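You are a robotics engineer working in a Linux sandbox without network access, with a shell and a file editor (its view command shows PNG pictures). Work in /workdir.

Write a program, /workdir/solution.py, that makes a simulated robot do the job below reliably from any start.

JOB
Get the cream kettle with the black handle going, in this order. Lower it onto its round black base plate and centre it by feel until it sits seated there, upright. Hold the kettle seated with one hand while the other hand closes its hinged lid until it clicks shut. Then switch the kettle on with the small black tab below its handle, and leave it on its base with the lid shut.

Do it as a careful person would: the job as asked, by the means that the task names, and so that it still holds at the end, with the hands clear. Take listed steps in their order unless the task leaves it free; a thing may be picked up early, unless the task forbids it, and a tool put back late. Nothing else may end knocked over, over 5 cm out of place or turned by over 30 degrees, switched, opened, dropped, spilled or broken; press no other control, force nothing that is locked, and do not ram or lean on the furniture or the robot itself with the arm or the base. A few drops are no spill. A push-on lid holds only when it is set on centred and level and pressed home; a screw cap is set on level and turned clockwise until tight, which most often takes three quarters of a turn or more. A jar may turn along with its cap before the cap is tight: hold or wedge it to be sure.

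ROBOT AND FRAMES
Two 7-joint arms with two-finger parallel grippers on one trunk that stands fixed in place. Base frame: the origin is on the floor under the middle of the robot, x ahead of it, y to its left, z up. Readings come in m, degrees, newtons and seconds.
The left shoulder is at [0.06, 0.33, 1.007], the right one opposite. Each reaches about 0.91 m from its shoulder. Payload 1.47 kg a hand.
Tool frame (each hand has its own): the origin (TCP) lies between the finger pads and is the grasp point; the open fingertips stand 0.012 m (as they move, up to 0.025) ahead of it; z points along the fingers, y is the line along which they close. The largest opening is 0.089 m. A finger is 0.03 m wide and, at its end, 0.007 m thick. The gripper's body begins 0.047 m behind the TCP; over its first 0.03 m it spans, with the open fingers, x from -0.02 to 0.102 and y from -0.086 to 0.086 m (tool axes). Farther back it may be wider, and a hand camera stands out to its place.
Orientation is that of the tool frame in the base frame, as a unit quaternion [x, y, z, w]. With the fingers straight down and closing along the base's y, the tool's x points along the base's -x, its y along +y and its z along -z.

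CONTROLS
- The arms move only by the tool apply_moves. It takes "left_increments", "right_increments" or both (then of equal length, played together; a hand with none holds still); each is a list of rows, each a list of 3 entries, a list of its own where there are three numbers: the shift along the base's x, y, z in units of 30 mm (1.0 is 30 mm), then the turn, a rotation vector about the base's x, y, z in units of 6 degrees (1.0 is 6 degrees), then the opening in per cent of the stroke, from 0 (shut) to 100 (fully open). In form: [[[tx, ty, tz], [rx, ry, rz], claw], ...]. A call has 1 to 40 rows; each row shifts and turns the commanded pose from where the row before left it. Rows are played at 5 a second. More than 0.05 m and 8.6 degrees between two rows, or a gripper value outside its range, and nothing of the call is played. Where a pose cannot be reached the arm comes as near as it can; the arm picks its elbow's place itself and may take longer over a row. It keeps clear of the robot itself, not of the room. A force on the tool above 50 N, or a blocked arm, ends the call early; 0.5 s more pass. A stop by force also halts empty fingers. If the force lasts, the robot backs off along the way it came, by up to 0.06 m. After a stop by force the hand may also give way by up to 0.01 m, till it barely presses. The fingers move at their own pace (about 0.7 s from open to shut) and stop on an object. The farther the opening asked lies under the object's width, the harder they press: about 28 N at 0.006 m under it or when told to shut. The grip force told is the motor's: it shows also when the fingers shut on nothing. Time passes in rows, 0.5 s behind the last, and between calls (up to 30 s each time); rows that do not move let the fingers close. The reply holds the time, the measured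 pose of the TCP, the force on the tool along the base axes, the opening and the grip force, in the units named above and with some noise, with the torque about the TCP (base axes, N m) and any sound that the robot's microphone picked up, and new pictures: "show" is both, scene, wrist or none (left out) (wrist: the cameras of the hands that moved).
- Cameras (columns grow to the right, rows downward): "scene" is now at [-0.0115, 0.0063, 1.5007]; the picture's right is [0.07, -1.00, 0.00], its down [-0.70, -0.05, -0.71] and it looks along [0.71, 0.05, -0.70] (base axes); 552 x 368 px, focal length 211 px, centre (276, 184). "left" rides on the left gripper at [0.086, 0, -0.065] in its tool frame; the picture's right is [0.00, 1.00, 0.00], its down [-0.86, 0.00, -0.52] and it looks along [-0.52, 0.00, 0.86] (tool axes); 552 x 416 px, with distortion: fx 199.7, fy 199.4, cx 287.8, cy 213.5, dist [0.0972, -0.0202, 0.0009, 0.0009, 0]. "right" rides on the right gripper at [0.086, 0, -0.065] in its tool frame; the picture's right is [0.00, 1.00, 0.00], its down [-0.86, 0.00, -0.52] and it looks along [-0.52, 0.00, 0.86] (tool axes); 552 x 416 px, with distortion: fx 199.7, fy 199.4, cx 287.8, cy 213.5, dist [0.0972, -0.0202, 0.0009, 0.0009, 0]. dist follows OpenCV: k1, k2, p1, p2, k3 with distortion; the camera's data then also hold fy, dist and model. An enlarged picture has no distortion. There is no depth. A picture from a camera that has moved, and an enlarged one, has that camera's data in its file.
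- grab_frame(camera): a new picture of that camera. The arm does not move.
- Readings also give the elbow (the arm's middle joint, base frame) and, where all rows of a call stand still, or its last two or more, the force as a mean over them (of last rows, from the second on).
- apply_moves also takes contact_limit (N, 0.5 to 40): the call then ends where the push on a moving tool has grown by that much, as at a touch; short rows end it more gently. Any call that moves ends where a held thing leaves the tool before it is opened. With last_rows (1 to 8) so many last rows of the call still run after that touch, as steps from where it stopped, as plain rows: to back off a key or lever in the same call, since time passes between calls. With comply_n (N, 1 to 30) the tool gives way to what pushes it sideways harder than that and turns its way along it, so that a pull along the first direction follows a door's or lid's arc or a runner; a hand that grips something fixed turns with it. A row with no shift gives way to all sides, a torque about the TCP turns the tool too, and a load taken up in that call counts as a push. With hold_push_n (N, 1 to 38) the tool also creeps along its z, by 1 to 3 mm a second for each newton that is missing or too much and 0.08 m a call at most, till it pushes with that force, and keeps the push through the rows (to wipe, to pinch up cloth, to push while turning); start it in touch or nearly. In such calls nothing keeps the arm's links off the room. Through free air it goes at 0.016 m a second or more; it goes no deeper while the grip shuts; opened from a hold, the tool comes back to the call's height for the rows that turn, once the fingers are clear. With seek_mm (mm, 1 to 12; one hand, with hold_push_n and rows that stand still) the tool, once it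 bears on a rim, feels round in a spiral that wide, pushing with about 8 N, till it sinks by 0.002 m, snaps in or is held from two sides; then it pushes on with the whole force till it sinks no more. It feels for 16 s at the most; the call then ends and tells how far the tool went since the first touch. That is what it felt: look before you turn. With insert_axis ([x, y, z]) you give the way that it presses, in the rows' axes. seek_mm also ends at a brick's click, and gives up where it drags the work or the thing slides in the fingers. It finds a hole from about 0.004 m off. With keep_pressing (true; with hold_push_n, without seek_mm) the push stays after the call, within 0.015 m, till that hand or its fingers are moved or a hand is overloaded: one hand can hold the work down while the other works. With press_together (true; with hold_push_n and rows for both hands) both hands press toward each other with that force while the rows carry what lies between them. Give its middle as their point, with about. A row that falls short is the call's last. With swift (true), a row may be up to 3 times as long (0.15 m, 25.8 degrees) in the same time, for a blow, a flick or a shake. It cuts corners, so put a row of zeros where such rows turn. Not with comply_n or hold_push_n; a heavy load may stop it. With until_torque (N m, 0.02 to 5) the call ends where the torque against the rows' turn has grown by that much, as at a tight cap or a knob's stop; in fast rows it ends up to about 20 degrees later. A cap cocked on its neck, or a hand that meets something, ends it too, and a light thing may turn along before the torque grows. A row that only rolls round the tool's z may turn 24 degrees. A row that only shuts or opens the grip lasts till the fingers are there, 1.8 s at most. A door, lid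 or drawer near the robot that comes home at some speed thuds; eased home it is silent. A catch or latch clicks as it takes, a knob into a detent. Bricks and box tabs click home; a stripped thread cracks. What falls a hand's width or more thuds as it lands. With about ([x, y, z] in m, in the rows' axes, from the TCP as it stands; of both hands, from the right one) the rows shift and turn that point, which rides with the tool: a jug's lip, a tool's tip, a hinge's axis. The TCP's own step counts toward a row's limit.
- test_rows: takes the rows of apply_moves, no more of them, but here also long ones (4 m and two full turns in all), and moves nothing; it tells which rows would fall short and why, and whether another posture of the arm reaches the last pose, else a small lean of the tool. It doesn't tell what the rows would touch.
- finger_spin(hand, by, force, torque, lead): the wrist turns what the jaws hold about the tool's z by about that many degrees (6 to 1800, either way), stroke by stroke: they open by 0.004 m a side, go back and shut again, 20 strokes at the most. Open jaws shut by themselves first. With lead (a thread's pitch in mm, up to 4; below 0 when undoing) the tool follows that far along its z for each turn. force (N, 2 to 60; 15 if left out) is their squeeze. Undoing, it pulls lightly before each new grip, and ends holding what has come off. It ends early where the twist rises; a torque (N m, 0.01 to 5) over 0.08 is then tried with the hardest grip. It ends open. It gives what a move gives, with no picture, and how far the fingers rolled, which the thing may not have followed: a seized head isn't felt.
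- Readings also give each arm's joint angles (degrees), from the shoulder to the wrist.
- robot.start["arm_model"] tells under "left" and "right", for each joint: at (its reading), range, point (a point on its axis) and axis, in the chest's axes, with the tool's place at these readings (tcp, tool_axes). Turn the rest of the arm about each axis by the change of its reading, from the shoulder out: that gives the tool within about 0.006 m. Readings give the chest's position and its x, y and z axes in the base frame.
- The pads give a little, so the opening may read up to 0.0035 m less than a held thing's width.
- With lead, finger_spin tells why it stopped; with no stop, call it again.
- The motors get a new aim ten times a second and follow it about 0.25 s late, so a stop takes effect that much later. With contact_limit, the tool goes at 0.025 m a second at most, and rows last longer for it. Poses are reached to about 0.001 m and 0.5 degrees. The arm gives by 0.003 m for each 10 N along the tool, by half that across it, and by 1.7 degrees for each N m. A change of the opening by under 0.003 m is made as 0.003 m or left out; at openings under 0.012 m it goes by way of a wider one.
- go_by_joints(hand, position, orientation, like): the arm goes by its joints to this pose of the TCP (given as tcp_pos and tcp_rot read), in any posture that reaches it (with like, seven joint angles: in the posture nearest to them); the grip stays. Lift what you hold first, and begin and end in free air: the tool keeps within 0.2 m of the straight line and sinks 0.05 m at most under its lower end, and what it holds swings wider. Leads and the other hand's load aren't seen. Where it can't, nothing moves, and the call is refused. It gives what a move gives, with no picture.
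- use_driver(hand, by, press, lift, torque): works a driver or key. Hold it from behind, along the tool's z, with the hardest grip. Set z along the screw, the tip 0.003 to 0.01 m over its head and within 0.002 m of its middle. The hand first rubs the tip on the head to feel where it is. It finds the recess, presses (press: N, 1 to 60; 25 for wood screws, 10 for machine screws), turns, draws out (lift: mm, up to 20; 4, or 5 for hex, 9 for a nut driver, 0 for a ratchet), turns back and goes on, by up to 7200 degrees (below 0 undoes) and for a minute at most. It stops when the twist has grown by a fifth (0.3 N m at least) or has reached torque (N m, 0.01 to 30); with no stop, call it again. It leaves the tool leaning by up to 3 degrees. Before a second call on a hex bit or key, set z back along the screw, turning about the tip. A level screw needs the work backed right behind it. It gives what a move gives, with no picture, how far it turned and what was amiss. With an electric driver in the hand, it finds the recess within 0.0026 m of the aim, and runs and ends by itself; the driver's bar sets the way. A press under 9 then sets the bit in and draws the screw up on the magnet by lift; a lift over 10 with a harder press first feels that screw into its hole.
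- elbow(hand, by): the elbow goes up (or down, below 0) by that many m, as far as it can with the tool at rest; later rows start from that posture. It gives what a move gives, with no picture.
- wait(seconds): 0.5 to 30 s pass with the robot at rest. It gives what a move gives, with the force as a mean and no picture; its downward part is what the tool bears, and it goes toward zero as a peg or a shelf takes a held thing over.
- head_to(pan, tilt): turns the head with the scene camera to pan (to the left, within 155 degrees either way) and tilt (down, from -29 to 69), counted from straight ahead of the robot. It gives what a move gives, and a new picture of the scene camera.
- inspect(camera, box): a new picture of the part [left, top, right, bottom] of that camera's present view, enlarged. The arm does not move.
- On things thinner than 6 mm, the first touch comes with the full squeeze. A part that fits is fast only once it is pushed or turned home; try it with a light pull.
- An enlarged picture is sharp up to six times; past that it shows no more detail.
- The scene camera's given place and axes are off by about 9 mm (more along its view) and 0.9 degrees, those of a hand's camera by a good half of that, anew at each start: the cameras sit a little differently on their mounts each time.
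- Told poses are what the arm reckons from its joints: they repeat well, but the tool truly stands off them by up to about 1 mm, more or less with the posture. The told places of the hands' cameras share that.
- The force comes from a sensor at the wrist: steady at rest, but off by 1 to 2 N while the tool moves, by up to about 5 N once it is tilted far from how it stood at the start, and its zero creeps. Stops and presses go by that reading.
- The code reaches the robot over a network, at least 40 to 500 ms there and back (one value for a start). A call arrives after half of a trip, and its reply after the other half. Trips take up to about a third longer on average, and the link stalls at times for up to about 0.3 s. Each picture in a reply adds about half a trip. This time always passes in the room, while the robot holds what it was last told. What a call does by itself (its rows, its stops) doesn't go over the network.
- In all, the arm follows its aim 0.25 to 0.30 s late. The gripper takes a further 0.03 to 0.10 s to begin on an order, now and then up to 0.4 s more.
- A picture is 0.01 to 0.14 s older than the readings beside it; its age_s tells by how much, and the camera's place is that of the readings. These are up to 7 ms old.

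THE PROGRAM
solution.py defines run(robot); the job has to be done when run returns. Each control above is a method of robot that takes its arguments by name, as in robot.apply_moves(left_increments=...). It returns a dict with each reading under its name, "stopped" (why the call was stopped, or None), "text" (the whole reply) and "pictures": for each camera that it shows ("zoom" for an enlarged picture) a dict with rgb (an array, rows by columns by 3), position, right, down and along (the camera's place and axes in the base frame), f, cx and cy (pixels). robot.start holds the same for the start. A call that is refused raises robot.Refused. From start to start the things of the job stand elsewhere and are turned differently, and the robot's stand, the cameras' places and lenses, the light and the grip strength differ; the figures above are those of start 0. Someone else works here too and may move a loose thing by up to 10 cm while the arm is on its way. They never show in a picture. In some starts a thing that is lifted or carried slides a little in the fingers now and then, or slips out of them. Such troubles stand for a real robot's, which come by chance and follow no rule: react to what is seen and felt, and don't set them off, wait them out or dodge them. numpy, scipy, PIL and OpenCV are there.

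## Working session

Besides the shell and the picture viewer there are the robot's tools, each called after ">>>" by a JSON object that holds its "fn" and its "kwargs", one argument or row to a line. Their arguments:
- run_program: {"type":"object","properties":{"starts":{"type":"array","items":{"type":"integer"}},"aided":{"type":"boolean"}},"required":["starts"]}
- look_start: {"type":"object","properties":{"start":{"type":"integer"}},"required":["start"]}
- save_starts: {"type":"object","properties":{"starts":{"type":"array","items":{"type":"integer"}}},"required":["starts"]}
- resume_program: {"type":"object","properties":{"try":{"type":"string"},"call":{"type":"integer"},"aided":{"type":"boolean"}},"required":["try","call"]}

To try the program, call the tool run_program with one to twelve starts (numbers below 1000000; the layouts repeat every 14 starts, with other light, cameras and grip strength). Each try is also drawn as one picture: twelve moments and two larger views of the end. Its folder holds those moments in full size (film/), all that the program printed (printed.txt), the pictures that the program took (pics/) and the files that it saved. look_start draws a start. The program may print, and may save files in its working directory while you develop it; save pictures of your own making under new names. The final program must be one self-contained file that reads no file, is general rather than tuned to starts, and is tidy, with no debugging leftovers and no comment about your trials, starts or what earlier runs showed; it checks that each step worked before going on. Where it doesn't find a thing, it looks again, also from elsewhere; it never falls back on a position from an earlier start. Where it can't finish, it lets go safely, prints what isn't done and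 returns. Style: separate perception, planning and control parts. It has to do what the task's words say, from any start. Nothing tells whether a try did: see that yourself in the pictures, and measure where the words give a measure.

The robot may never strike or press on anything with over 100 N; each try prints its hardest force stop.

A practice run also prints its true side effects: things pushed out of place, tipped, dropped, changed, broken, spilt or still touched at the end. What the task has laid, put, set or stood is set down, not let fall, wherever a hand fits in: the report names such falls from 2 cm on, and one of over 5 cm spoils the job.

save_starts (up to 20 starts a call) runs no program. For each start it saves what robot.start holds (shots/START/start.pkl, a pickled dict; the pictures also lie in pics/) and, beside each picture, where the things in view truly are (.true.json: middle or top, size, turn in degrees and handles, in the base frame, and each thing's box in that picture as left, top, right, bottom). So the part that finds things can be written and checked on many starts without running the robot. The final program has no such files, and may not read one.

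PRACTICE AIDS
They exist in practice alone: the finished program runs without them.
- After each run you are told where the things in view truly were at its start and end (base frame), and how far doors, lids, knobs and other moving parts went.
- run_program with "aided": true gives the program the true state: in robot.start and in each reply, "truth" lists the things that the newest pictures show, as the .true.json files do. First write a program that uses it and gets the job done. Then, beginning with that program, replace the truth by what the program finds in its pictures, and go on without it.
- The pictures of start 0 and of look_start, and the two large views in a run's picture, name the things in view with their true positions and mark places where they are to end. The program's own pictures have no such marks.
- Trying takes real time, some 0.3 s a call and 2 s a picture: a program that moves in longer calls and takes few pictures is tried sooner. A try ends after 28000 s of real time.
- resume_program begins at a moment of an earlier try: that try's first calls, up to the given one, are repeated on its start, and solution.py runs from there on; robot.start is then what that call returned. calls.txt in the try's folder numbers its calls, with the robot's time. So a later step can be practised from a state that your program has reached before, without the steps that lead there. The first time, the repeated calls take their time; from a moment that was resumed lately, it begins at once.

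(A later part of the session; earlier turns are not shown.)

```bash
cd /workdir/dev; cat p0_head.py p3_arm.py p5_body.py
```

```text
"""Seat a kettle on its base, shut its lid and switch it on, with a two-armed robot.

The kettle is too heavy to be held level by a pinch on its handle, so it is carried with both
fingers spread inside the handle's loop. Units are metres, degrees and newtons, in the base frame.
"""
import math
from collections import Counter
from contextlib import contextmanager, suppress
from copy import copy
from dataclasses import dataclass, field, replace
from functools import cache
from itertools import cycle, product

import cv2
import numpy as np
from scipy import ndimage
from scipy.optimize import least_squares
from scipy.sparse.csgraph import dijkstra
from scipy.spatial.distance import cdist
from scipy.spatial.transform import Rotation

HANDS = ("left", "right")
OTHER = {"left": "right", "right": "left"}
OUTWARD = {"left": 1.0, "right": -1.0}
UP = np.array([0.0, 0.0, 1.0])
LEVEL = np.array([1.0, 1.0, 0.0])


class Trouble(Exception):
    """A step did not work out."""


class NoRoom(Trouble):
    """The room, as it was last seen, leaves no way to do a step."""


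def heading(angle):
    """The level unit vector at that angle from the base's x."""
    return np.array([math.cos(math.radians(angle)), math.sin(math.radians(angle)), 0.0])


def bearing(vector):
    return math.degrees(math.atan2(vector[1], vector[0]))


def wrap(angle):
    return (angle + 180.0) % 360.0 - 180.0


def turn(vector):
    """The rotation matrix of a rotation vector in degrees."""
    return Rotation.from_rotvec(vector, degrees=True).as_matrix()


def turn_between(start, end):
    return Rotation.from_matrix(end @ start.T).as_rotvec(degrees=True)


def pose_gap(first, second):
    """How far two poses of the tool are apart; a degree counts as two millimetres."""
    return max(np.linalg.norm(first[0] - second[0]), 0.002 * np.linalg.norm(turn_between(first[1], second[1])))


def tool_frame(yaw, pitch, roll=0.0):
    """Fingers toward yaw and pitch degrees below level; the camera is on top at no roll."""
    ahead, tilt = heading(yaw), math.radians(pitch)
    z = ahead * math.cos(tilt) - UP * math.sin(tilt)
    x = ahead * math.sin(tilt) + UP * math.cos(tilt)
    return np.column_stack([x, np.cross(z, x), z]) @ turn(UP * roll)


# ======================================================================================
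# Planning: the arms
# ======================================================================================

# Spheres (link, forward, outward, up, radius) round the upright arm, from its shoulder.
ARM_SPHERES = np.array([
    (0, 0.0, 0.0, -0.13, 0.07), (1, 0.0, 0.015, -0.02, 0.072),
    (2, 0.0, -0.06, 0.0, 0.066), (2, 0.0, -0.042, 0.09, 0.076), (2, 0.0, 0.0, 0.17, 0.055),
    (3, 0.02, 0.0, 0.24, 0.07), (3, 0.052, 0.0, 0.293, 0.085),
    (4, 0.0, 0.0, 0.35, 0.075), (4, -0.025, 0.0, 0.42, 0.06), (4, -0.025, 0.0, 0.47, 0.05),
    (5, -0.025, 0.0, 0.52, 0.048), (5, -0.025, 0.035, 0.57, 0.048), (5, -0.025, 0.05, 0.635, 0.046),
    (6, -0.025, -0.005, 0.635, 0.055), (6, -0.065, 0.0, 0.635, 0.055), (6, -0.101, 0.0, 0.63, 0.055),
    (6, -0.101, 0.0, 0.68, 0.046)])
# Spheres (x, y, z, radius) round the gripper's body and camera, in the tool frame.
GRIPPER_SPHERES = np.array([
    (0.0, 0.0, -0.175, 0.052), (0.0, 0.018, -0.13, 0.041), (0.0, -0.018, -0.13, 0.041),
    (0.004, 0.024, -0.097, 0.035), (0.004, -0.024, -0.097, 0.035), (0.003, 0.0, -0.07, 0.026),
    (0.003, 0.032, -0.07, 0.026), (0.003, -0.032, -0.07, 0.026), (-0.038, 0.0, -0.102, 0.025),
    (0.06, 0.0, -0.108, 0.018), (0.092, 0.0, -0.08, 0.027)])
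HAND_CAMERA = np.array([0.086, 0.0, -0.065])
# Weights that stand for the arm at its elbow and wrist, and for the hand with the kettle on it.
LOADED_WEIGHTS, SHOULDER_MOMENT = np.array([50.0, 40.0, 25.0]), 57.0
FULL_OPENING = 0.089
FINGER_SPHERES = 6
LONGEST_STEP = np.array([20.0, 20.0, 20.0, 20.0, 35.0, 30.0, 70.0])


def hand_spheres(opening):
    """The spheres round a hand at that opening; the last FINGER_SPHERES are the fingers."""
    half, back = opening / 2, 0.013 * (opening / FULL_OPENING) ** 2
    knuckles = [(0.0, side * (0.04 + 0.7 * half), -0.046 - 0.45 * half, 0.015) for side in (1, -1)]
    fingers = [(0.0, side * (half + aside), ahead - back, radius) for side in (1, -1)
               for aside, ahead, radius in ((0.016, -0.032, 0.017), (0.003, -0.012, 0.014),
                                            (0.0, 0.011, 0.014))]
    return np.vstack([GRIPPER_SPHERES, knuckles, fingers])


class Arm:
    """The kinematics of one arm, for many postures at a time."""

    def __init__(self, start, hand):
        model = start["arm_model"][hand]
        chest, origin = np.array(start["chest axes"]).T, np.array(start["chest position"])
        self.hand = hand
        self.low, self.high = np.array(model["range"]).T
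        self.points = np.array(model["point"]) @ chest.T + origin
        self.axes = np.array(model["axis"]) @ chest.T
        self.axes /= np.linalg.norm(self.axes, axis=1, keepdims=True)
        self.tcp = chest @ np.array(model["tcp"]) + origin
        self.tool = Rotation.from_matrix(chest @ np.array(model["tool_axes"]).T).as_matrix()
        tcp, tool, points, axes, _ = self.forward(-np.array(model["at"]))
        self.tcp, self.tool, self.points, self.axes = tcp[0], tool[0], points[0], axes[0]
        self.shoulder = self.points[1]
        self.centres = self.shoulder + ARM_SPHERES[:, 1:4] * [1.0, OUTWARD[hand], 1.0]

    def forward(self, postures):
        """The tool's place and axes, each joint's point and axis, and each link's motion."""
        angles = np.radians(np.atleast_2d(postures))[:, :, None, None]
        frame, shift = np.tile(np.eye(3), (len(angles), 1, 1)), np.zeros((len(angles), 3))
        points, axes, links = [], [], [(frame, shift)]
        for joint, (point, axis) in enumerate(zip(self.points, self.axes)):
            points.append(frame @ point + shift)
            axes.append(frame @ axis)
            cross = np.cross(np.eye(3), axis)
            angle = angles[:, joint]
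            frame = frame @ (np.eye(3) + np.sin(angle) * cross + (1 - np.cos(angle)) * (cross @ cross))
            shift = points[-1] - frame @ point
            links.append((frame, shift))
        return frame @ self.tcp + shift, frame @ self.tool, np.stack(points, 1), np.stack(axes, 1), links

    def pose(self, posture):
        place, frame = self.forward(posture)[:2]
        return place[0], frame[0]

    def solve(self, postures, place, frame, steps):
        """Moves the postures to the pose by the least joint motion, as the robot itself does.

        Returns them and how far each still is from the pose."""
        postures = np.array(np.atleast_2d(postures), float)
        for step in range(steps + 1):
            tcp, tool, points, axes, _ = self.forward(postures)
            twist = Rotation.from_matrix(frame @ tool.transpose(0, 2, 1)).as_rotvec()
            error = np.concatenate([place - tcp, 0.3 * twist], 1)
            miss = np.linalg.norm(error, axis=1)
            if step == steps or miss.max() < 2e-4:
                return postures, miss
            columns = np.concatenate([np.cross(axes, tcp[:, None] - points), 0.3 * axes], 2)
            gram = columns.transpose(0, 2, 1) @ columns + 2e-4 * np.eye(6)
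            change = (columns @ np.linalg.solve(gram, error[..., None]))[..., 0]
            change *= 0.4 / np.maximum(0.4, np.abs(change).max(1, keepdims=True))
            postures = np.clip(postures + np.degrees(change), self.low, self.high)

    def follow(self, postures, places, frames):
        """The postures (path, step, joint) along paths of tool poses, and the worst miss on each."""
        track, worst = [], 0.0
        for step in range(places.shape[1]):
            postures, miss = self.solve(postures, places[:, step], frames[:, step], 3)
            track.append(postures)
            worst = np.maximum(worst, miss)
        return np.stack(track, 1), worst

    def steps(self, start, goal):
        """Postures on the straight way by the joints, so close together that the robot keeps to it.

        Where its wrist would sink far more than its tool, the robot would choose another posture."""
        shares = np.linspace(0.0, 1.0, 61)
        way = start + shares[:, None] * (goal - start)
        tcp, _, points, _, _ = self.forward(way)
        sinks = np.maximum(0.0, -np.diff(np.column_stack([tcp[:, 2], points[:, [3, 5], 2]]), axis=0))
        efforts = np.column_stack([np.abs(np.diff(way, axis=0)) / LONGEST_STEP, (sinks - sinks[:, :1]) / 0.04])
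        effort = np.r_[0.0, np.cumsum(efforts.max(1))]
        shares = np.interp(np.linspace(0.0, effort[-1], math.ceil(effort[-1]) + 1), effort, shares)
        return start + shares[1:, None] * (goal - start)

    def guesses(self, wrists, random):
        """For each place of the wrist, an elbow-up posture to start solving from."""
        facing = -OUTWARD[self.hand] * np.degrees(np.arctan2(*(wrists - self.shoulder).T[1::-1]))
        postures = random.uniform(-1, 1, (len(wrists), 7)) * [50, 40, 70, 50, 170, 50, 170]
        postures[:, 0] += facing
        return postures + [0, 10, 0, 80, 0, 50, 0]

    def leeway(self, postures):
        """How far each posture is from a joint's end stop or a stretched elbow."""
        stops = np.minimum(postures - self.low, self.high - postures).min(1)
        return np.min([stops, postures[:, 3] - 23.0, 135.0 - np.abs(postures[:, [0, 2]]).max(1)], axis=0)

    def spare_moment(self, postures):
        """The moment that the shoulder has to spare while the kettle hangs on the hand."""
        tcp, _, points, axes, _ = self.forward(postures.reshape(-1, 7))
        lever = LOADED_WEIGHTS @ (np.stack([points[:, 3], points[:, 5], tcp], 1) - self.shoulder)
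        return SHOULDER_MOMENT - np.abs((np.cross(lever, UP) * axes[:, 1]).sum(1)).reshape(postures.shape[:-1])

    def spheres(self, postures, opening):
        """Centres (posture, sphere, 3) and radii of the spheres round the arm and its hand."""
        tcp, tool, _, _, links = self.forward(postures)
        hand = hand_spheres(opening)
        arm = [links[int(link)][0] @ centre + links[int(link)][1]
               for link, centre in zip(ARM_SPHERES[:, 0], self.centres)]
        held = tcp[:, None] + hand[:, :3] @ tool.transpose(0, 2, 1)
        return np.concatenate([np.stack(arm, 1), held], 1), np.r_[ARM_SPHERES[:, 4], hand[:, 3]]

    def balls(self, posture, opening):
        centres, radii = self.spheres(posture, opening)
        return Balls(centres[0], radii)


# ======================================================================================
# Control: the robot's motions and senses
# ======================================================================================

class Body:
    """The robot's controls, with the poses and openings last asked of its hands."""

    def __init__(self, robot):
        self.robot, self.reading, self.sounds = robot, robot.start, []
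        self.arms = {hand: Arm(robot.start, hand) for hand in HANDS}
        self.aim = {hand: self.pose(hand) for hand in HANDS}
        self.asked_opening = {hand: self.opening(hand) for hand in HANDS}
        self.mounts = {camera: np.zeros(6) for camera in (*HANDS, "scene")}
        self.first_balls = [self.balls(hand) for hand in HANDS]

    def pose(self, hand):
        frame = Rotation.from_quat(self.reading[f"{hand}_tcp_rot"]).as_matrix()
        return np.array(self.reading[f"{hand}_tcp_pos"]), frame

    def posture(self, hand):
        return np.array(self.reading[f"{hand}_joint angles"])

    def opening(self, hand):
        return self.reading[f"{hand}_opening"]

    def force(self, hand):
        return np.array(self.reading.get(f"{hand}_mean force", self.reading[f"{hand}_ft_force"]))

    def balls(self, hand):
        return self.arms[hand].balls(self.posture(hand), self.opening(hand))

    def note(self, reply):
        """Keeps a reply's readings and sounds; returns why the motion was stopped, if it was."""
        self.reading = reply
        if "heard" in reply:
            self.sounds.append(str(reply["heard"]))
        return reply["stopped"]

    def rest(self, seconds=0.5):
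        self.note(self.robot.wait(seconds=seconds))

    def glide(self, hand, poses, pace=0.02, opening=None, rest=0, limit=None):
        """Takes the tool through poses (place, frame) at pace metres a row, then rests some rows."""
        if opening is not None:
            self.asked_opening[hand] = opening
        claw = float(np.clip(100.0 * self.asked_opening[hand] / FULL_OPENING, 0.0, 100.0))
        rows, way = [], [self.aim[hand]]
        for next_place, next_frame in poses:
            place, frame = way[-1]
            shift, twist = next_place - place, turn_between(frame, next_frame)
            count = math.ceil(max(np.linalg.norm(shift), 0.004 * np.linalg.norm(twist), 1e-6) / pace)
            rows += [[(shift / count / 0.03).tolist(), (twist / count / 6.0).tolist(), claw]] * count
            way += [(place + share * shift, turn(share * twist) @ frame) for share in np.linspace(0, 1, 5 * count)]
        rows += [[[0.0] * 3, [0.0] * 3, claw]] * rest
        self.aim[hand] = way[-1]
        guard = {} if limit is None else {"contact_limit": limit}
        for first in range(0, len(rows), 40):
            stopped = self.note(self.robot.apply_moves(**{f"{hand}_increments": rows[first:first + 40]}, **guard))
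            if stopped:
                # After a touch the robot's aim stays on the way; after other stops it is where the tool is.
                here = self.pose(hand)
                self.aim[hand] = min(way, key=lambda pose: pose_gap(pose, here)) if "line" in stopped else here
                raise Trouble(f"the {hand} hand was {stopped.split(';')[0]}")

    def settle(self, hand):
        """Takes the pose of a hand that bears no load as the one asked of it."""
        self.aim[hand] = self.pose(hand)

    def shift(self, hand, by, **how):
        place, frame = self.aim[hand]
        self.glide(hand, [(place + by, frame)], **how)

    def grip(self, hand, opening):
        self.glide(hand, [], opening=opening, rest=3)

    def hop(self, hand, posture):
        """Goes straight by the joints to a posture."""
        arm = self.arms[hand]
        for step in arm.steps(self.posture(hand), posture):
            place, frame = arm.pose(step)
            try:
                stopped = self.note(self.robot.go_by_joints(
                    hand=hand, position=place.tolist(), like=step.tolist(),
                    orientation=Rotation.from_matrix(frame).as_quat().tolist()))
            except self.robot.Refused as refusal:
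                raise Trouble(f"the {hand} arm refused a way") from refusal
            self.aim[hand] = self.pose(hand) if stopped else (place, frame)
            if stopped:
                raise Trouble(f"the {hand} arm was {stopped.split(';')[0]}")
            planned, taken = arm.spheres([step, self.posture(hand)], 0.0)[0]
            if np.linalg.norm(taken - planned, axis=1).max() > 0.05:
                raise Trouble(f"the {hand} arm took another posture")

    def press(self, hand, lowest, most, since):
        """Pushes down in small steps till it has touched and something has clicked since that sound.

        It goes no lower and no harder than told. Returns whether it touched and heard a click."""
        self.rest()
        free, touched = self.force(hand), False
        for _ in range(70):
            self.shift(hand, -0.002 * UP, rest=2)
            push = (self.force(hand) - free)[2]
            clicked = any("click" in sound for sound in self.sounds[since:])
            touched = touched or push > 1.2
            if (touched and clicked) or push > most or self.pose(hand)[0][2] < lowest:
                break
        return touched, clicked

    def view_of(self, camera, picture):
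        return View(camera, picture, self.mounts, [self.balls(hand) for hand in HANDS])

    def picture(self, camera):
        return self.view_of(camera, self.robot.grab_frame(camera=camera)["pictures"][camera])

    def face(self, point):
        """Turns the head toward a point; returns its picture."""
        tilt = math.degrees(math.atan2(1.5 - point[2], math.hypot(*point[:2])))
        reply = self.robot.head_to(pan=bearing(point), tilt=min(tilt, 60.0))
        self.note(reply)
        return self.view_of("scene", reply["pictures"]["scene"])

    def close_up(self, view, point, radius):
        """An enlarged picture of a point's surroundings, where that shows more than the view itself."""
        pixel, inside = view.project(point)
        half = view.focal[0] * radius / np.linalg.norm(point - view.placed()[0])
        if not inside or half > 130:
            return view
        box = np.r_[np.maximum(pixel - half, 0), np.minimum(pixel + half, view.size)].astype(int)
        return self.view_of(view.camera, self.robot.inspect(camera=view.camera, box=box.tolist())["pictures"]["zoom"])
```

```bash
cd /workdir/dev; cat p1_view.py p2b_map.py; cat p7_debug.py m_move.py m_slide.py
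```

```text
# ======================================================================================
# Perception: cameras and the counter
# ======================================================================================

class View:
    """One picture, with its camera's place corrected by what is known of its mount."""

    def __init__(self, camera, picture, mounts, blockers=()):
        self.camera, self.mounts, self.blockers = camera, mounts, blockers
        self.told_place = np.array(picture["position"], float)
        axes = np.array([picture["right"], picture["down"], picture["along"]], float)
        self.told_axes = Rotation.from_matrix(axes).as_matrix()
        self.focal = np.array([picture["f"], picture.get("fy", picture["f"])], float)
        self.centre = np.array([picture["cx"], picture["cy"]], float) - 0.5
        self.distortion = np.array(picture.get("dist", np.zeros(5)), float)
        self.size = np.array(picture["rgb"].shape[1::-1])
        logs = np.log(cv2.GaussianBlur(picture["rgb"].astype(np.float32), (0, 0), 0.8) + 6.0)
        self.light = logs.mean(2)
        self.warmth = logs[..., 0] - logs[..., 2]
        self.green = logs[..., 1] - 0.5 * (logs[..., 0] + logs[..., 2])

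    def placed(self, mount=None):
        """The camera's place and its axes as rows; a mount is a shift and a turn in those axes."""
        mount = self.mounts[self.camera] if mount is None else mount
        return self.told_place + mount[:3] @ self.told_axes, turn(mount[3:]).T @ self.told_axes

    def shifted(self, shift):
        """The same picture, as if its camera had stood elsewhere by that much along its own axes."""
        view = copy(self)
        view.told_place = self.told_place + shift @ self.told_axes
        return view

    def project(self, points):
        """The points' pixels, and whether each lies in the picture."""
        place, axes = self.placed()
        local = (points - place) @ axes.T
        flat = np.clip(local[..., :2] / np.maximum(local[..., 2:], 1e-3), -1.6, 1.6)
        k1, k2, p1, p2, _ = self.distortion
        x, y = flat[..., 0], flat[..., 1]
        square = np.minimum(x * x + y * y, 3.5)
        radial = 1 + k1 * square + k2 * square ** 2
        bent = np.stack([x * radial + 2 * p1 * x * y + p2 * (square + 2 * x * x),
                         y * radial + p1 * (square + 2 * y * y) + 2 * p2 * x * y], -1)
        pixels = bent * self.focal + self.centre
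        inside = (local[..., 2] > 0.02) & np.all((pixels >= 1) & (pixels <= self.size - 2), -1)
        return pixels, inside

    def sample(self, layer, pixels):
        return ndimage.map_coordinates(layer, [pixels[..., 1], pixels[..., 0]], order=1, mode="nearest")

    def at(self, layer, points):
        """A layer's values where the points appear; zero outside the picture."""
        pixels, inside = self.project(points)
        return self.sample(layer, pixels) * inside

    def wood(self):
        """Where a whole picture shows the wooden counter: its warmest large part."""
        lit = self.light > np.percentile(self.light, 95) - 1.7
        warmth = cv2.GaussianBlur(self.warmth, (0, 0), 0.7)
        mask = lit & (warmth > np.percentile(warmth[lit], 92) - 0.19) & (np.abs(self.green) < 0.2)
        mask &= self.light > np.percentile(self.light[mask], 70) - 0.85
        labels, _ = ndimage.label(ndimage.binary_opening(mask, np.ones((3, 3))))
        return ((labels > 0) & (np.bincount(labels.ravel())[labels] > 250)).astype(np.float32)


def level_grid(x_range, y_range, step, height):
    x, y = np.meshgrid(np.arange(*x_range, step), np.arange(*y_range, step), indexing="ij")
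    return np.stack([x, y, np.full_like(x, height)], -1)


def grain_layer(view):
    """The fine pattern of the wood in a picture; zero on everything else."""
    mask = ndimage.binary_erosion(view.wood(), iterations=2).astype(np.float32)
    mean = cv2.GaussianBlur(view.light * mask, (0, 0), 4) / (cv2.GaussianBlur(mask, (0, 0), 4) + 1e-4)
    return np.clip(view.light - mean, -0.08, 0.08) * mask


def rough_counter(views):
    """The middle of the counter, at the height at which the pictures agree best on the wood."""
    woods, found = [view.wood() for view in views], []
    for height in np.arange(0.72, 1.0, 0.01):
        grid = level_grid((0.3, 1.0), (-0.8, 0.8), 0.01, height)
        votes = sum(view.at(wood, grid) for view, wood in zip(views, woods)) + 1e-6
        middle = np.average(grid.reshape(-1, 3), 0, votes.ravel() ** 2)
        found.append(((votes ** 3).sum() / (votes ** 2).sum(), middle))
    return max(found, key=lambda item: item[0])[1]


def match_grain(views, grains, height, reach):
    """Patches of the counter that two pictures share: both views, both places, and a weight."""
    step, half = 0.0025, 18
    grid = level_grid((0.2, 1.1), (-0.9, 0.9), step, height)
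    maps = [view.at(grain, grid) for view, grain in zip(views, grains)]
    cover = [cv2.blur((m != 0).astype(np.float32), (2 * half, 2 * half)) for m in maps]
    edge, found = half + reach, []
    for row in range(edge, grid.shape[0] - edge, half):
        for column in range(edge, grid.shape[1] - edge, half):
            seen = [i for i in range(len(views)) if cover[i][row, column] > 0.6]
            for first, second in ((a, b) for a in seen for b in seen if a < b):
                patch = maps[first][row - half:row + half, column - half:column + half]
                area = maps[second][row - edge:row + edge, column - edge:column + edge]
                score = cv2.matchTemplate(area, patch, cv2.TM_CCORR_NORMED)
                r, c = np.unravel_index(np.argmax(score), score.shape)
                if score[r, c] < 0.5 or min(r, c) == 0 or max(r, c) == 2 * reach:
                    continue
                near = score[r - 1:r + 2, c - 1:c + 2].astype(float)
                slope = np.array([near[2, 1] - near[0, 1], near[1, 2] - near[1, 0]]) / 2
                skew = (near[0, 2] + near[2, 0] - near[0, 0] - near[2, 2]) / 4
                curve = np.array([[2 * near[1, 1] - near[0, 1] - near[2, 1], skew],
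                                  [skew, 2 * near[1, 1] - near[1, 0] - near[1, 2]]])
                if np.linalg.eigvalsh(curve)[0] < 0.004:
                    continue
                shift = (np.array([r, c]) - reach + np.linalg.solve(curve, slope)) * step
                weight = np.linalg.cholesky(curve / (1.05 - near[1, 1])).T / step
                found.append((first, second, grid[row, column], grid[row, column] + [*shift, 0.0], weight))
    return [np.array(part) for part in zip(*found)]


def calibrate(views, mounts):
    """Fits the cameras' mounts so that all pictures agree on the counter; returns its height."""
    cameras = sorted(mounts)
    spread = np.concatenate([np.array([0.005, 0.005, 0.008, 0.5, 0.5, 0.5]) * (1.7 if c == "scene" else 1)
                             for c in cameras])
    grains = [grain_layer(view) for view in views]
    rough = rough_counter(views)[2]
    height = max(rough + np.arange(-0.04, 0.041, 0.02),
                 key=lambda h: sum(map(len, match_grain(views[::2], grains[::2], h, 8))))
    for reach in (12, 5, 3):
        matches = match_grain(views, grains, height, reach)
        if not matches or len(matches[0]) < 40:
            raise Trouble("the pictures share too little of the counter")
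        first, second, here, there, weight = matches
        places, axes = map(np.array, zip(*(view.placed() for view in views)))
        rays = [np.einsum("nij,nj->ni", axes[i], p - places[i]) for i, p in ((first, here), (second, there))]

        def misfit(values):
            fitted = dict(zip(cameras, (values[:-1] * spread).reshape(-1, 6)))
            places, axes = map(np.array, zip(*(view.placed(fitted[view.camera]) for view in views)))
            hits = []
            for index, ray in zip((first, second), rays):
                way = np.einsum("nji,nj->ni", axes[index], ray)
                hits.append(places[index, :2] + way[:, :2] * (values[-1] - places[index, 2:]) / way[:, 2:])
            return np.r_[2.0 * np.einsum("nij,nj->ni", weight, hits[0] - hits[1]).ravel(), 0.7 * values[:-1]]

        values = np.r_[np.concatenate([mounts[c] for c in cameras]) / spread, height]
        for loss in ("soft_l1", "cauchy"):
            values = least_squares(misfit, values, loss=loss, x_scale="jac", max_nfev=30).x
        mounts.update(zip(cameras, (values[:-1] * spread).reshape(-1, 6)))
        height = float(values[-1])
    return height


# ======================================================================================
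# Perception: what else stands on the counter
# ======================================================================================

CELL = 0.01
MAP_X, MAP_Y = (-0.4, 1.2), (-1.0, 1.0)
TALLEST = 0.36
SHELF_HEIGHTS, SHELF_DEPTHS = (0.55, 0.65), (0.26, 0.38)


def flat_cells(views, height):
    """Where several pairs of pictures show the same pattern at the counter's level, as on a cloth."""
    grid = level_grid(MAP_X, MAP_Y, CELL / 3, height + 0.004)

    def blur(layer):
        return cv2.blur(layer, (13, 13))

    maps = [view.at(view.light, grid).astype(np.float32) for view in views]
    maps = [(m - blur(m)) * (blur(np.float32(m > 0)) > 0.99) for m in maps]
    power = [blur(m * m) + 0.003 for m in maps]
    votes = sum(blur(maps[a] * maps[b]) > 0.65 * np.sqrt(power[a] * power[b])
                for a in range(len(views)) for b in range(a)
                if np.linalg.norm(views[a].told_place - views[b].told_place) > 0.15)
    return votes[::3, ::3] >= 3


def counter_outline(votes, grid):
    """From where the wood is seen: how far each cell lies inside the counter's front, back and ends."""
    labels, _ = ndimage.label(ndimage.binary_opening(votes >= 4, iterations=2))
    sizes = np.bincount(labels.ravel())
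    sizes[0] = 0
    if sizes.max() < 500:
        raise Trouble("no counter is in sight")
    middle, sides, angle = cv2.minAreaRect(grid[sizes[labels] > 0.2 * sizes.max(), :2].astype(np.float32))
    middle, inward = np.array([*middle, 0.0]), heading(angle + 90.0 * (sides[1] < sides[0]))
    inward *= np.sign(inward @ middle)
    depth, aside = (grid - middle) @ inward, (grid - middle) @ np.cross(UP, inward)
    return min(sides) / 2 + depth, min(sides) / 2 - depth, max(sides) / 2 - np.abs(aside)


class Room:
    """The counter and all but the known things on it. What is not seen to be flat counts as tall."""

    def __init__(self, views, height, known):
        grid = level_grid(MAP_X, MAP_Y, CELL, height)
        votes = sum(view.at(view.wood(), grid) > 0.5 for view in views)
        front, back, ends = counter_outline(votes, grid)
        counter = (front > 0) & (back > 0) & (ends > 0)
        bare = counter & (votes >= 2)
        from_known = np.min([thing.distance(grid + UP * z) for thing in known for z in (0.02, 0.17, 0.3)], axis=0)
        bare |= from_known < 0.005
        flat = ndimage.binary_closing(bare | flat_cells(views, height), iterations=2)
        flat = ndimage.binary_dilation(ndimage.binary_opening(flat & ~bare, np.ones((9, 9))), iterations=2)
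        tall = ndimage.binary_opening(counter & ~bare & ~flat & (front > 0.08), np.ones((3, 3)))
        tall = ndimage.binary_propagation(tall & (from_known > 0.06), mask=tall)
        # The cameras see a little way under what stands on feet, most of all from the front.
        tall = ndimage.binary_dilation(tall | ndimage.binary_closing(tall, iterations=4), np.ones((5, 3)), origin=(1, 0))
        heights = np.where(counter | (front <= 0), tall * TALLEST, np.inf)
        levels = np.arange(0.0, 0.95, CELL)
        shelf = back[..., None] < np.interp(levels, SHELF_HEIGHTS, SHELF_DEPTHS, left=0.0)
        solid = (levels < heights[..., None]) | (shelf & (levels > SHELF_HEIGHTS[0]))
        self.height, self.corner, self.heights, self.front = height, grid[0, 0], heights, front
        self.field = (ndimage.distance_transform_edt(~solid) - 0.5) * CELL
        self.spare = ndimage.distance_transform_edt(bare & (front > 0.08)) * CELL

    def distance(self, points):
        """The distance from anything that rises above the counter."""
        cells = np.moveaxis((points - self.corner) / CELL, -1, 0)
        return ndimage.map_coordinates(self.field, cells, order=1, mode="nearest")

    def hides(self, points, eye):
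        shares = np.linspace(0.1, 0.95, 24)[:, None, None]
        return (self.distance(points + shares * (eye - points)) < 0).any(0)

    def under(self, layer, points):
        return ndimage.map_coordinates(layer, np.moveaxis((points - self.corner)[..., :2] / CELL, -1, 0), order=1)

    def bare_around(self, points):
        """How far the bare counter reaches round the points."""
        return self.under(self.spare, points)

    def from_edge(self, points):
        return self.under(self.front, points)


# ---- practice logging (not part of the program) ----
import time as _time, traceback as _tb, pickle as _pk
np.set_printoptions(precision=1, suppress=True, linewidth=200)
_T = {}
_out = open('log.txt', 'w')
_print = print
def print(*a):
    _print(*a, file=_out, flush=True)
    if str(a[0]).startswith(('Setback', 'Not done', 'The kettle is', 'Traceback')): _print(*a)
_LOG = []
class _Tap:
    def __init__(s, r): s.r = r; s.start = r.start; s.Refused = r.Refused; s.n = 0; s.t = 0; s.see(r.start); s.arms = {h: Arm(r.start, h) for h in HANDS}
    def see(s, rep):
        for t in rep.get('truth') or []: _T[t['name']] = t
        if 'heard' in rep: print(f'   [{s.n}] heard', rep['heard'])
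        if rep.get('stopped'): print(f'   [{s.n}] STOP', rep['stopped'])
        s.t = rep.get('t', s.t)
        if 'left_joint angles' in rep: s.last = rep
    def __getattr__(s, k):
        def f(**kw):
            s.n += 1
            try: rep = getattr(s.r, k)(**kw)
            except s.r.Refused as e:
                print(f'   [{s.n}] REFUSED', k, str(e)[:200]); raise
            if k == 'go_by_joints':
                got = np.array(rep[kw['hand'] + '_joint angles']); arm = s.arms[kw['hand']]
                c = arm.spheres([got, kw['like']], 0.0)[0]; d = np.linalg.norm(c[0]-c[1], axis=1).max()
                if d > 0.012: print(f'   [{s.n}] HOP {1000*d:.0f} mm', kw['hand'], s.last[kw['hand'] + '_joint angles'], '->', np.round(kw['like']), 'got', got.round())
            s.see(rep); return rep
        return f
_tap = None
def _say(*a): print(f'[{_tap.n} t{_tap.t:.0f}]', *a)
def _true():
    if 'kettle' not in _T: return None
    k = _T['kettle']; b = _T['kettle base']
    ax = np.array(k['centre']) - 0.0315 * heading(k['yaw']) - 0.098 * UP
    bb = np.array(b.get('top', b.get('centre'))); bb[2] = 0.86
    return ax, k['yaw'], k.get('tilt'), bb
def _state(sc):
    k, b = sc.kettle, sc.base
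    if k is None or b is None: return ''
    s = f'K {1000*k.place} yaw {k.yaw:.1f} tilt {k.tilt:.1f} B {1000*b.place}'
    t = _true()
    if t: s += f' | errK {1000*(k.place-t[0])} {wrap(k.yaw-t[1]):.1f} tilt {t[2]} errB {1000*(b.place-t[3])} true off {1000*(t[0]-t[3])} lid {_T.get("kettle lid",{}).get("now")} sw {_T.get("kettle switch",{}).get("now")}'
    return s
def _wrap(cls, name, after):
    f = getattr(cls, name)
    def g(self, *a, **kw):
        t0 = _time.process_time()
        try: r = f(self, *a, **kw)
        except Trouble as e:
            _say(name, 'TROUBLE', e); raise
        _say(name, after(self, r, *a), f'({_time.process_time()-t0:.0f}s)' if _time.process_time()-t0 > 3 else ''); return r
    setattr(cls, name, g)
for _n in ('survey', 'see_kettle', 'see_base', 'see_both'): _wrap(Scout, _n, lambda s, r, *a: f'{r if r is not None else ""} ' + _state(s))
_wrap(Scout, 'go', lambda s, r, h, q: f'{h} {q.round()} off {np.abs(s.body.posture(h)-q).max():.0f}')
for _n in ('enter', 'lift', 'carry', 'set_down', 'withdraw'):
    _wrap(Hook, _n, lambda s, r, *a: f'F {s.body.force(s.hand)-s.empty} T {s.body.reading[s.hand+"_wrist_torque"]} q {s.body.posture(s.hand).round()} gap {1000*pose_gap(s.body.pose(s.hand), s.body.aim[s.hand]):.1f}')
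_wrap(Planner, 'next_carry', lambda s, c, *a: f'{c.grip.hand} lifts {c.grip.stroke.lifts} m {1000*c.margin:.0f} -> {1000*c.goal.place} {c.goal.yaw:.0f}')
_wrap(Body, 'press', lambda s, r, h, *a: f'{r} {h} {1000*s.pose(h)[0]} F {s.force(h)}')
_wrap(Job, 'check_hold', lambda s, r, h: f'{s.body.opening(h)} F {s.body.force(h)}')
_wrap(Scout, 'check_in_place', lambda s, r, h: f'{h} {1000*s.body.pose(h)[0]} ' + _state(s))
_wrap(Job, 'slide', lambda s, r, c: f'F {s.body.force(c.grip.hand)}')
_support = support
def support(thing, views, others=()):
    r = _support(thing, views, others); _LOG.append(f'{type(thing).__name__[0]}{r[0]}/{r[1]:.2f}'); return r
_state0 = _state
def _state(sc):
    s = _state0(sc) + ' sup ' + ' '.join(_LOG[-4:]); _LOG.clear(); return s
_glide = Body.glide
def _g(self, hand, poses, **kw):
    _glide(self, hand, poses, **kw)
    if kw.get('rest') == 2 or kw.get('limit') == 14: print('        ', hand[0], 1000*self.pose(hand)[0], 'aim', round(1000*self.aim[hand][0][2],1), 'F', self.force(hand))
Body.glide = _g
_pics = Scout.pictures
_SHOTS = []
def _p(self, hands, point, radius):
    r = _pics(self, hands, point, radius); _SHOTS.append(dict(n=_tap.n, views=[v._src for v in r[0]+r[1]], K=(self.kettle.place, self.kettle.frame, self.kettle.lid), B=self.base.place, true=_true(), q={h: (self.body.posture(h), self.body.opening(h)) for h in HANDS}, mounts=dict(self.body.mounts))); return r
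Scout.pictures = _p
_vo = Body.view_of
def _v(self, camera, picture):
    v = _vo(self, camera, picture); v._src = (camera, picture); return v
Body.view_of = _v
_hs = Planner.hold_and_shut
def _h(self, k, b, seeds=10):
    r = _hs(self, k, b, seeds)
    if seeds > 10: _say('hold_and_shut', round(1000*r[0]), r[1] and r[1].hand)
    return r
Planner.hold_and_shut = _h
_run = run
def run(robot):
    global _tap
    _tap = _Tap(robot)
    try: _run(_tap)
    except Exception: print(_tb.format_exc()[-900:])
    _say('end')
    _pk.dump(dict(shots=_SHOTS, start={k: v for k, v in robot.start.items() if k != 'pictures'}), open('shots.pkl', 'wb'))

_sv = Scout.survey
_moved = []
def _survey(self):
    _sv(self)
    if _moved: return
    _moved.append(1); rng = np.random.default_rng(int(1e6*abs(self.kettle.place[1]))); room = self.planner.room
    for _ in range(2000):
        d = rng.uniform(0.04, 0.1) * heading(rng.uniform(0, 360)); K, B = self.kettle, self.base
        if MOVE == 'K': K = standing(K.place + d, K.yaw + rng.uniform(-20, 20), K)
        else: B = Base(B.place + d)
        pts = K.point([[0, 0, 0], [0.06, 0, 0]])
        if (room.distance(pts + UP*0.05) > 0.1).all() and room.from_edge(K.place[None])[0] > 0.085 and B.distance(K.place) > 0.09 and room.distance((B.place + UP*0.02)[None])[0] > 0.09: break
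    else: return
    _say('BELIEF SHIFTED', MOVE, 1000*d, f'{wrap(K.yaw - self.kettle.yaw):.0f}')
    self.kettle, self.base = K, B
Scout.survey = _survey

_nc = Planner.next_carry
_forced = []
def _force(self, kettle, base):
    if not _forced:
        _forced.append(1); rng = np.random.default_rng(int(1e6*abs(kettle.place[1])))
        S = [c for c in self.slides(kettle, base) if c.margin > 0.008]
        N = [c for c in S if c.grip.stroke.opening == 0]
        S = N if N and rng.random() < 0.55 else [c for c in S if c.grip.stroke.opening]
        c = S[rng.integers(len(S))]
        _say('FORCED', 'shove' if c.grip.stroke.opening else 'nudge', c.grip.hand, f'm {1000*c.margin:.0f} from {1000*kettle.place} {kettle.yaw:.0f} to {1000*c.goal.place} {c.goal.yaw:.0f} z {c.grip.stroke.frame[:,2]} x {c.grip.stroke.frame[:,0]}')
        return c
    return _nc(self, kettle, base)
Planner.next_carry = _force
```

```bash
cd /workdir/dev; cat p2_things.py
```

```text
# ======================================================================================
# Perception: the kettle and its base
# ======================================================================================

# The kettle's frame starts at the middle of its foot: x toward the handle, z up.
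SKIRT_RADIUS, SKIRT_HEIGHT = 0.0788, 0.0171
RIM_RADIUS, RIM_HEIGHT = 0.0577, 0.195
SPOUT_REACH, SPOUT_RISE, SPOUT_WIDTH = 0.0215, 0.0036, 16.7
HANDLE_LINE = np.array([(0.0733, 0.1795), (0.1034, 0.1802), (0.1145, 0.1719), (0.1218, 0.1571),
                        (0.1267, 0.0669), (0.1185, 0.0513), (0.1054, 0.0445), (0.0806, 0.0382)])
HANDLE_RADIUS = 0.011
GAUGE_BEARING, GAUGE_HALF_WIDTH, GAUGE_SPAN = -101.5, 0.0123, (0.035, 0.125)
TAB_BEARING, TAB_HALF_WIDTH, TAB_SPAN, TAB_HEIGHT = -60.0, 0.0113, (0.098, 0.125), 0.0225
HINGE = np.array([0.061, 0.0, 0.199])
LID_OPEN, LID_MIDDLE, LID_RADIUS, LID_LENGTH = 82.0, 0.062, 0.0586, 0.11
KNOB_ALONG, KNOB_ABOVE = 0.078, 0.026
BASE_RADIUS, BASE_HEIGHT, BASE_FLOOR = 0.0903, 0.022, 0.016
CAMERA_PLAY = (0.0012, 0.0012, 0.003)
SIDEWAYS = np.array([0.0, 1.0, 0.0])


def unit(vectors):
    return vectors / np.linalg.norm(vectors, axis=-1, keepdims=True)


def ring(angles):
    return np.column_stack([np.cos(np.radians(angles)), np.sin(np.radians(angles)), 0.0 * angles])


def wall_radius(height):
    return np.interp(height, (0.035, RIM_HEIGHT), (SKIRT_RADIUS, RIM_RADIUS + 0.004))


def lid_point(angle, along, above):
    """A point that swings with the lid, in the kettle's frame."""
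    return HINGE + turn(SIDEWAYS * angle) @ [-along, 0.0, above]


def handle_line(count):
    corners = np.insert(HANDLE_LINE, 1, 0.0, axis=1)
    length = np.r_[0.0, np.cumsum(np.linalg.norm(np.diff(corners, axis=0), axis=1))]
    return np.column_stack([np.interp(np.linspace(0.0, length[-1], count), length, c) for c in corners.T])


def tube_outline(line, radius, eye, side):
    """One side of a tube as the eye sees it: points, tangents and the way out of the tube."""
    along = unit(np.gradient(line, axis=0))
    out = side * unit(np.cross(along, line - eye))
    return line + radius * out, along, out


def straight_edge(start, end, toward_light, count):
    return (np.linspace(start, end, count), np.tile(unit(end - start), (count, 1)),
            np.tile(toward_light, (count, 1)))


@dataclass(frozen=True)
class Thing:
    place: np.ndarray
    frame: np.ndarray = field(default_factory=lambda: np.eye(3))

    def point(self, local):
        return self.place + np.asarray(local) @ self.frame.T

    def local(self, points):
        return (points - self.place) @ self.frame

    def moved(self, change):
        """The thing shifted by change[:3] and turned by change[3:] about its own origin."""
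        return replace(self, place=self.place + change[:3], frame=turn(change[3:]) @ self.frame)

    def hides(self, points, eye):
        steps = np.r_[0.006, 0.01, 0.015:0.6:0.0125][:, None, None]
        return (self.distance(points + steps * unit(eye - points)) < -0.0015).any(0)

    def layer(self, view):
        """The picture in which the thing's edges are looked for."""
        return view.light

    def edges(self, eye):
        """The dark parts' borders that the eye sees: points, tangents and the way to the light side."""
        points, along, out = (np.vstack(part) for part in zip(*self.outline(self.local(eye))))
        points = self.point(points)
        seen = ~self.hides(points, eye)
        return points[seen], along[seen] @ self.frame.T, out[seen] @ self.frame.T


@dataclass(frozen=True)
class Kettle(Thing):
    lid: float = LID_OPEN

    @property
    def yaw(self):
        return bearing(self.frame[:, 0])

    @property
    def tilt(self):
        return math.degrees(math.acos(min(1.0, self.frame[2, 2])))

    def upright(self):
        return replace(self, frame=turn(UP * self.yaw))

    def parts_distance(self, points):
        """Signed distances from the body, the handle, the lid and the switch tab."""
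        local = self.local(points)
        x, y, z = np.moveaxis(local, -1, 0)
        radius = np.hypot(x, y)
        spout = np.linalg.norm(local - [-0.06, 0.0, 0.178], axis=-1) - 0.022
        body = np.minimum(spout, box_distance(radius - wall_radius(z), np.abs(z - 0.098) - 0.098))
        handle = np.hypot(box_distance(x - 0.102, np.abs(z - 0.111) - 0.046) - 0.022, y) - HANDLE_RADIUS
        handle = np.where(x > 0.05, handle, 1.0)
        swung = (local - HINGE) @ turn(SIDEWAYS * self.lid)
        disc = box_distance(np.hypot(swung[..., 0] + LID_MIDDLE, y) - LID_RADIUS,
                            -swung[..., 0] - LID_LENGTH, np.abs(swung[..., 2] - 0.002) - 0.007)
        knob = np.linalg.norm(swung - [-KNOB_ALONG, 0.0, KNOB_ABOVE - 0.01], axis=-1) - 0.012
        flat = np.abs(local @ turn(UP * TAB_BEARING) - [0.1, 0.0, TAB_HEIGHT])
        tab = box_distance(flat[..., 0] - 0.025, flat[..., 1] - TAB_HALF_WIDTH, flat[..., 2] - 0.004)
        return {"body": body, "handle": handle, "lid": np.minimum(disc, knob), "tab": tab}

    def distance(self, points, without=()):
        return np.min([d for part, d in self.parts_distance(points).items() if part not in without], axis=0)

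    def outline(self, eye):
        angles = np.arange(-180.0, 180.0, 6.0)
        out = ring(angles)
        facing = out[out @ eye > SKIRT_RADIUS * 1.15]
        yield facing * SKIRT_RADIUS + UP * SKIRT_HEIGHT, np.cross(UP, facing), np.tile(UP, (len(facing), 1))
        lip = np.exp(-((180.0 - np.abs(angles)) / SPOUT_WIDTH) ** 2)[:, None]
        rim = out * (RIM_RADIUS + SPOUT_REACH * lip) + UP * (RIM_HEIGHT + SPOUT_RISE * lip)
        if eye[2] > RIM_HEIGHT + 0.03:
            points, along, away = tube_outline(rim, -0.0015, eye, -1.0)
            yield points[4:-4], along[4:-4], away[4:-4]
        for side in (1.0, -1.0):
            yield tube_outline(handle_line(24), HANDLE_RADIUS, eye, side)
            out, across = heading(GAUGE_BEARING), side * heading(GAUGE_BEARING + 90.0)
            if unit(eye - out * SKIRT_RADIUS) @ out > 0.3:
                ends = [out * wall_radius(z) + across * GAUGE_HALF_WIDTH + UP * z for z in GAUGE_SPAN]
                yield straight_edge(*ends, across, 6)
            out, across = heading(TAB_BEARING), side * heading(TAB_BEARING + 90.0)
            level = UP * (TAB_HEIGHT - 0.003 * np.sign(eye @ across))
            yield straight_edge(*(out * r + across * TAB_HALF_WIDTH + level for r in TAB_SPAN), across, 5)
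        if self.lid == LID_OPEN:
            lid = ring(np.arange(-130.0, 131.0, 13.0)) * (LID_RADIUS - 0.004) - [LID_MIDDLE, 0.0, 0.0]
            lid = HINGE + lid @ turn(SIDEWAYS * LID_OPEN).T
            side = np.sign((eye - HINGE) @ turn(SIDEWAYS * LID_OPEN)[:, 2])
            points, along, away = tube_outline(lid, 0.004, eye, -side)
            clear = np.abs(points[:, 1]) > 0.04
            yield points[clear], along[clear], away[clear]


@dataclass(frozen=True)
class Base(Thing):

    def distance(self, points):
        x, y, z = np.moveaxis(self.local(points), -1, 0)
        return box_distance(np.hypot(x, y) - BASE_RADIUS, np.abs(z - BASE_HEIGHT / 2) - BASE_HEIGHT / 2)

    def outline(self, eye):
        out = ring(np.arange(0.0, 360.0, 5.0))
        yield out * BASE_RADIUS + UP * BASE_HEIGHT, np.cross(UP, out), out

    def layer(self, view):
        """The black top stands out by its colour, both from the wood and from the side that mirrors it."""
        return 2.0 * view.warmth + 0.2 * view.light


@dataclass(frozen=True)
class Balls:
    """Spheres that stand for a part of the robot."""
    centres: np.ndarray
    radii: np.ndarray

    def distance(self, points):
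        return (cdist(points.reshape(-1, 3), self.centres) - self.radii).min(1).reshape(points.shape[:-1])

    def hides(self, points, eye):
        apart = np.linalg.norm(self.centres - eye, axis=1) > self.radii + 0.02
        centres, rays = self.centres[apart] - eye, unit(points - eye)
        nearest = np.clip(rays @ centres.T, 0.0, np.linalg.norm(points - eye, axis=1, keepdims=True))
        misses = np.linalg.norm(nearest[..., None] * rays[:, None] - centres, axis=2)
        return (misses < self.radii[apart]).any(1)


def box_distance(*beyond):
    """A shape's signed distance, from how far a point lies beyond each of its faces."""
    beyond = np.stack(beyond)
    return np.linalg.norm(np.maximum(beyond, 0.0), axis=0) + np.minimum(beyond.max(0), 0.0)


def seen_edges(thing, view, others):
    """A thing's edges in a picture: points, pixels, normals to the light side, pixels per metre."""
    eye, axes = view.placed()
    points, along, out = thing.edges(eye)
    pixels, seen = view.project(points)
    for blocker in (*others, *view.blockers):
        seen &= ~blocker.hides(points, eye)
    normals = unit((view.project(points + 1e-3 * along)[0] - pixels)[:, ::-1] * [1.0, -1.0] + 1e-9)
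    normals *= np.sign(((view.project(points + 1e-3 * out)[0] - pixels) * normals).sum(1))[:, None]
    scale = view.focal[0] / np.maximum((points - eye) @ axes[2], 0.02)
    return points[seen], pixels[seen], normals[seen], scale[seen]


def measure_edges(thing, view, others, reach):
    """Looks across each edge for a step from dark to light; adds its offset (pixels) and contrast."""
    points, pixels, normals, scale = seen_edges(thing, view, others)
    layer, steps = thing.layer(view), np.linspace(-1.0, 1.0, 33)
    offsets = steps * np.maximum(reach * scale, 3.0)[:, None]

    def light(offsets):
        return view.sample(layer, pixels[:, None] + offsets[..., None] * normals[:, None])

    width = np.maximum(1.0, offsets[:, 1:2] - offsets[:, :1])
    before, after = light(offsets - width), light(offsets + width)
    rise = (np.exp(0.7 * after) - np.exp(0.7 * before)) * (1.0 - 0.4 * steps ** 2)
    rows, peak = np.arange(len(points)), np.clip(rise.argmax(1), 1, len(steps) - 2)
    low, top, high = (rise[rows, peak + k] for k in (-1, 0, 1))
    between = np.clip(0.5 * (high - low) / np.maximum(2 * top - low - high, 1e-6), -1.0, 1.0)
    offset = offsets[rows, peak] + between * (offsets[:, 1] - offsets[:, 0])
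    contrast = np.diff(light(offset[:, None] + np.array([-2.0, 2.0]) * width), axis=1)[:, 0]
    return points, pixels + offset[:, None] * normals, normals, scale, offset, contrast


def fit(things, views, spreads, others=(), reaches=(0.012, 0.008, 0.005, 0.003)):
    """Moves things onto their edges in the pictures, each by about its spread (3 shifts, 3 turns).

    Each picture's camera may be off by a little, too."""
    first, count = things, 6 * len(things)
    scales = np.r_[np.ravel(spreads), np.tile(CAMERA_PLAY, len(views))]
    values = np.zeros(len(scales))

    def unpack(values):
        changes = values * scales
        return ([thing.moved(change) for thing, change in zip(first, changes[:count].reshape(-1, 6))],
                [view.shifted(shift) for view, shift in zip(views, changes[count:].reshape(-1, 3))])

    for reach in reaches:
        (things, shifted), marks = unpack(values), []
        for which, thing in enumerate(things):
            around = [*others, *things[:which], *things[which + 1:]]
            for index, view in enumerate(shifted):
                points, pixels, normals, scale, _, contrast = measure_edges(thing, view, around, reach)
                weight = np.clip(contrast - 0.25, 0.0, 0.5) * 2 / (0.25 * reach * scale + 0.5)
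                marks.append((which, index, thing.local(points), pixels, normals * weight[:, None]))

        def misfit(values):
            things, views = unpack(values)
            misses = np.concatenate([((views[i].project(things[k].point(local))[0] - pixels) * normals).sum(1)
                                     for k, i, local, pixels, normals in marks])
            return np.r_[0.5 * np.sign(misses) * np.sqrt(np.log1p(misses ** 2)), values]

        values = least_squares(misfit, values, max_nfev=6).x
    return unpack(values)


def support(thing, views, others=()):
    """How many of a thing's edges the pictures show in their places, and what share that is."""
    found = []
    for view in views:
        *_, scale, offset, contrast = measure_edges(thing, view, others, 0.005)
        found.extend((contrast > 0.35) & (np.abs(offset) < 0.002 * scale + 0.8))
    return sum(found), sum(found) / max(len(found), 1)


def recognise(thing, views, spread, others):
    """A thing's pose close to the expected one, or None. A kettle's lid may have fallen down."""
    guesses = [thing, replace(thing, lid=0.0)] if isinstance(thing, Kettle) and thing.lid else [thing]
    best, best_share = None, 0.0
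    for guess in guesses:
        (fitted,), shifted = fit([guess], views, [spread], others)
        count, share = support(fitted, shifted, others)
        if count >= 25 and share >= max(0.55, best_share + 0.12):
            best, best_share = replace(thing, place=fitted.place, frame=fitted.frame), share
        if best_share > 0.75:
            break
    return best


def contrast_at(thing, views, shifts, others):
    """For each shift of a thing, the mean step from dark to light across its edges."""
    total, count = np.zeros(len(shifts)), 1e-6
    for view in views:
        eye = view.placed()[0]
        points, _, out = (part[::2] for part in thing.edges(eye))
        seen = np.ones(len(points), bool)
        for blocker in (*others, *view.blockers):
            seen &= ~blocker.hides(points, eye)
        dark, light = (view.at(view.light, shifts[:, None] + (points + step * out)[seen])
                       for step in (-0.007, 0.007))
        total += (np.clip(light - dark, -0.3, 0.9) * (dark * light > 0)).sum(1)
        count += len(points)
    return total / count


def search(thing, views, x_range, y_range, others=()):
    """The likeliest poses of an upright thing in that area, from whole pictures."""
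    step, tile = 0.0125, 12
    grid = level_grid(x_range, y_range, step, thing.place[2])
    scores = np.zeros(grid.shape[:2])
    for row in range(0, grid.shape[0], tile):
        for column in range(0, grid.shape[1], tile):
            part = grid[row:row + tile, column:column + tile]
            middle = part.mean((0, 1))
            score = contrast_at(replace(thing, place=middle), views, part.reshape(-1, 3) - middle, others)
            scores[row:row + tile, column:column + tile] = score.reshape(part.shape[:2])
    peaks = scores == ndimage.maximum_filter(scores, 5)
    shifts = level_grid((-0.012, 0.013), (-0.012, 0.013), 0.006, 0.0).reshape(-1, 3)
    found = []
    for place in grid[peaks][np.argsort(-scores[peaks])[:4]]:
        for yaw in range(0, 360, 8) if isinstance(thing, Kettle) else [0]:
            turned = replace(thing, place=place, frame=turn(UP * yaw))
            score = contrast_at(turned, views, shifts, others)
            found.append((score.max(), replace(turned, place=place + shifts[score.argmax()])))
    return [thing for _, thing in sorted(found, key=lambda item: -item[0])[:4]]


def find(thing, views, x_range, y_range, others=()):
    """An upright thing's pose in that area, or None where the pictures do not show it."""
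    spread = (0.02, 0.02, 0.002, 0.1, 0.1, 10.0 if isinstance(thing, Kettle) else 0.0)
    found = [fit([guess], views, [spread], others) for guess in search(thing, views, x_range, y_range, others)]
    ratings = np.array([support(things[0], shifted, others) for things, shifted in found])
    best = np.argmax(ratings[:, 0] * ratings[:, 1] ** 2)
    return found[best][0][0] if ratings[best, 0] >= 45 and ratings[best, 1] >= 0.55 else None
```

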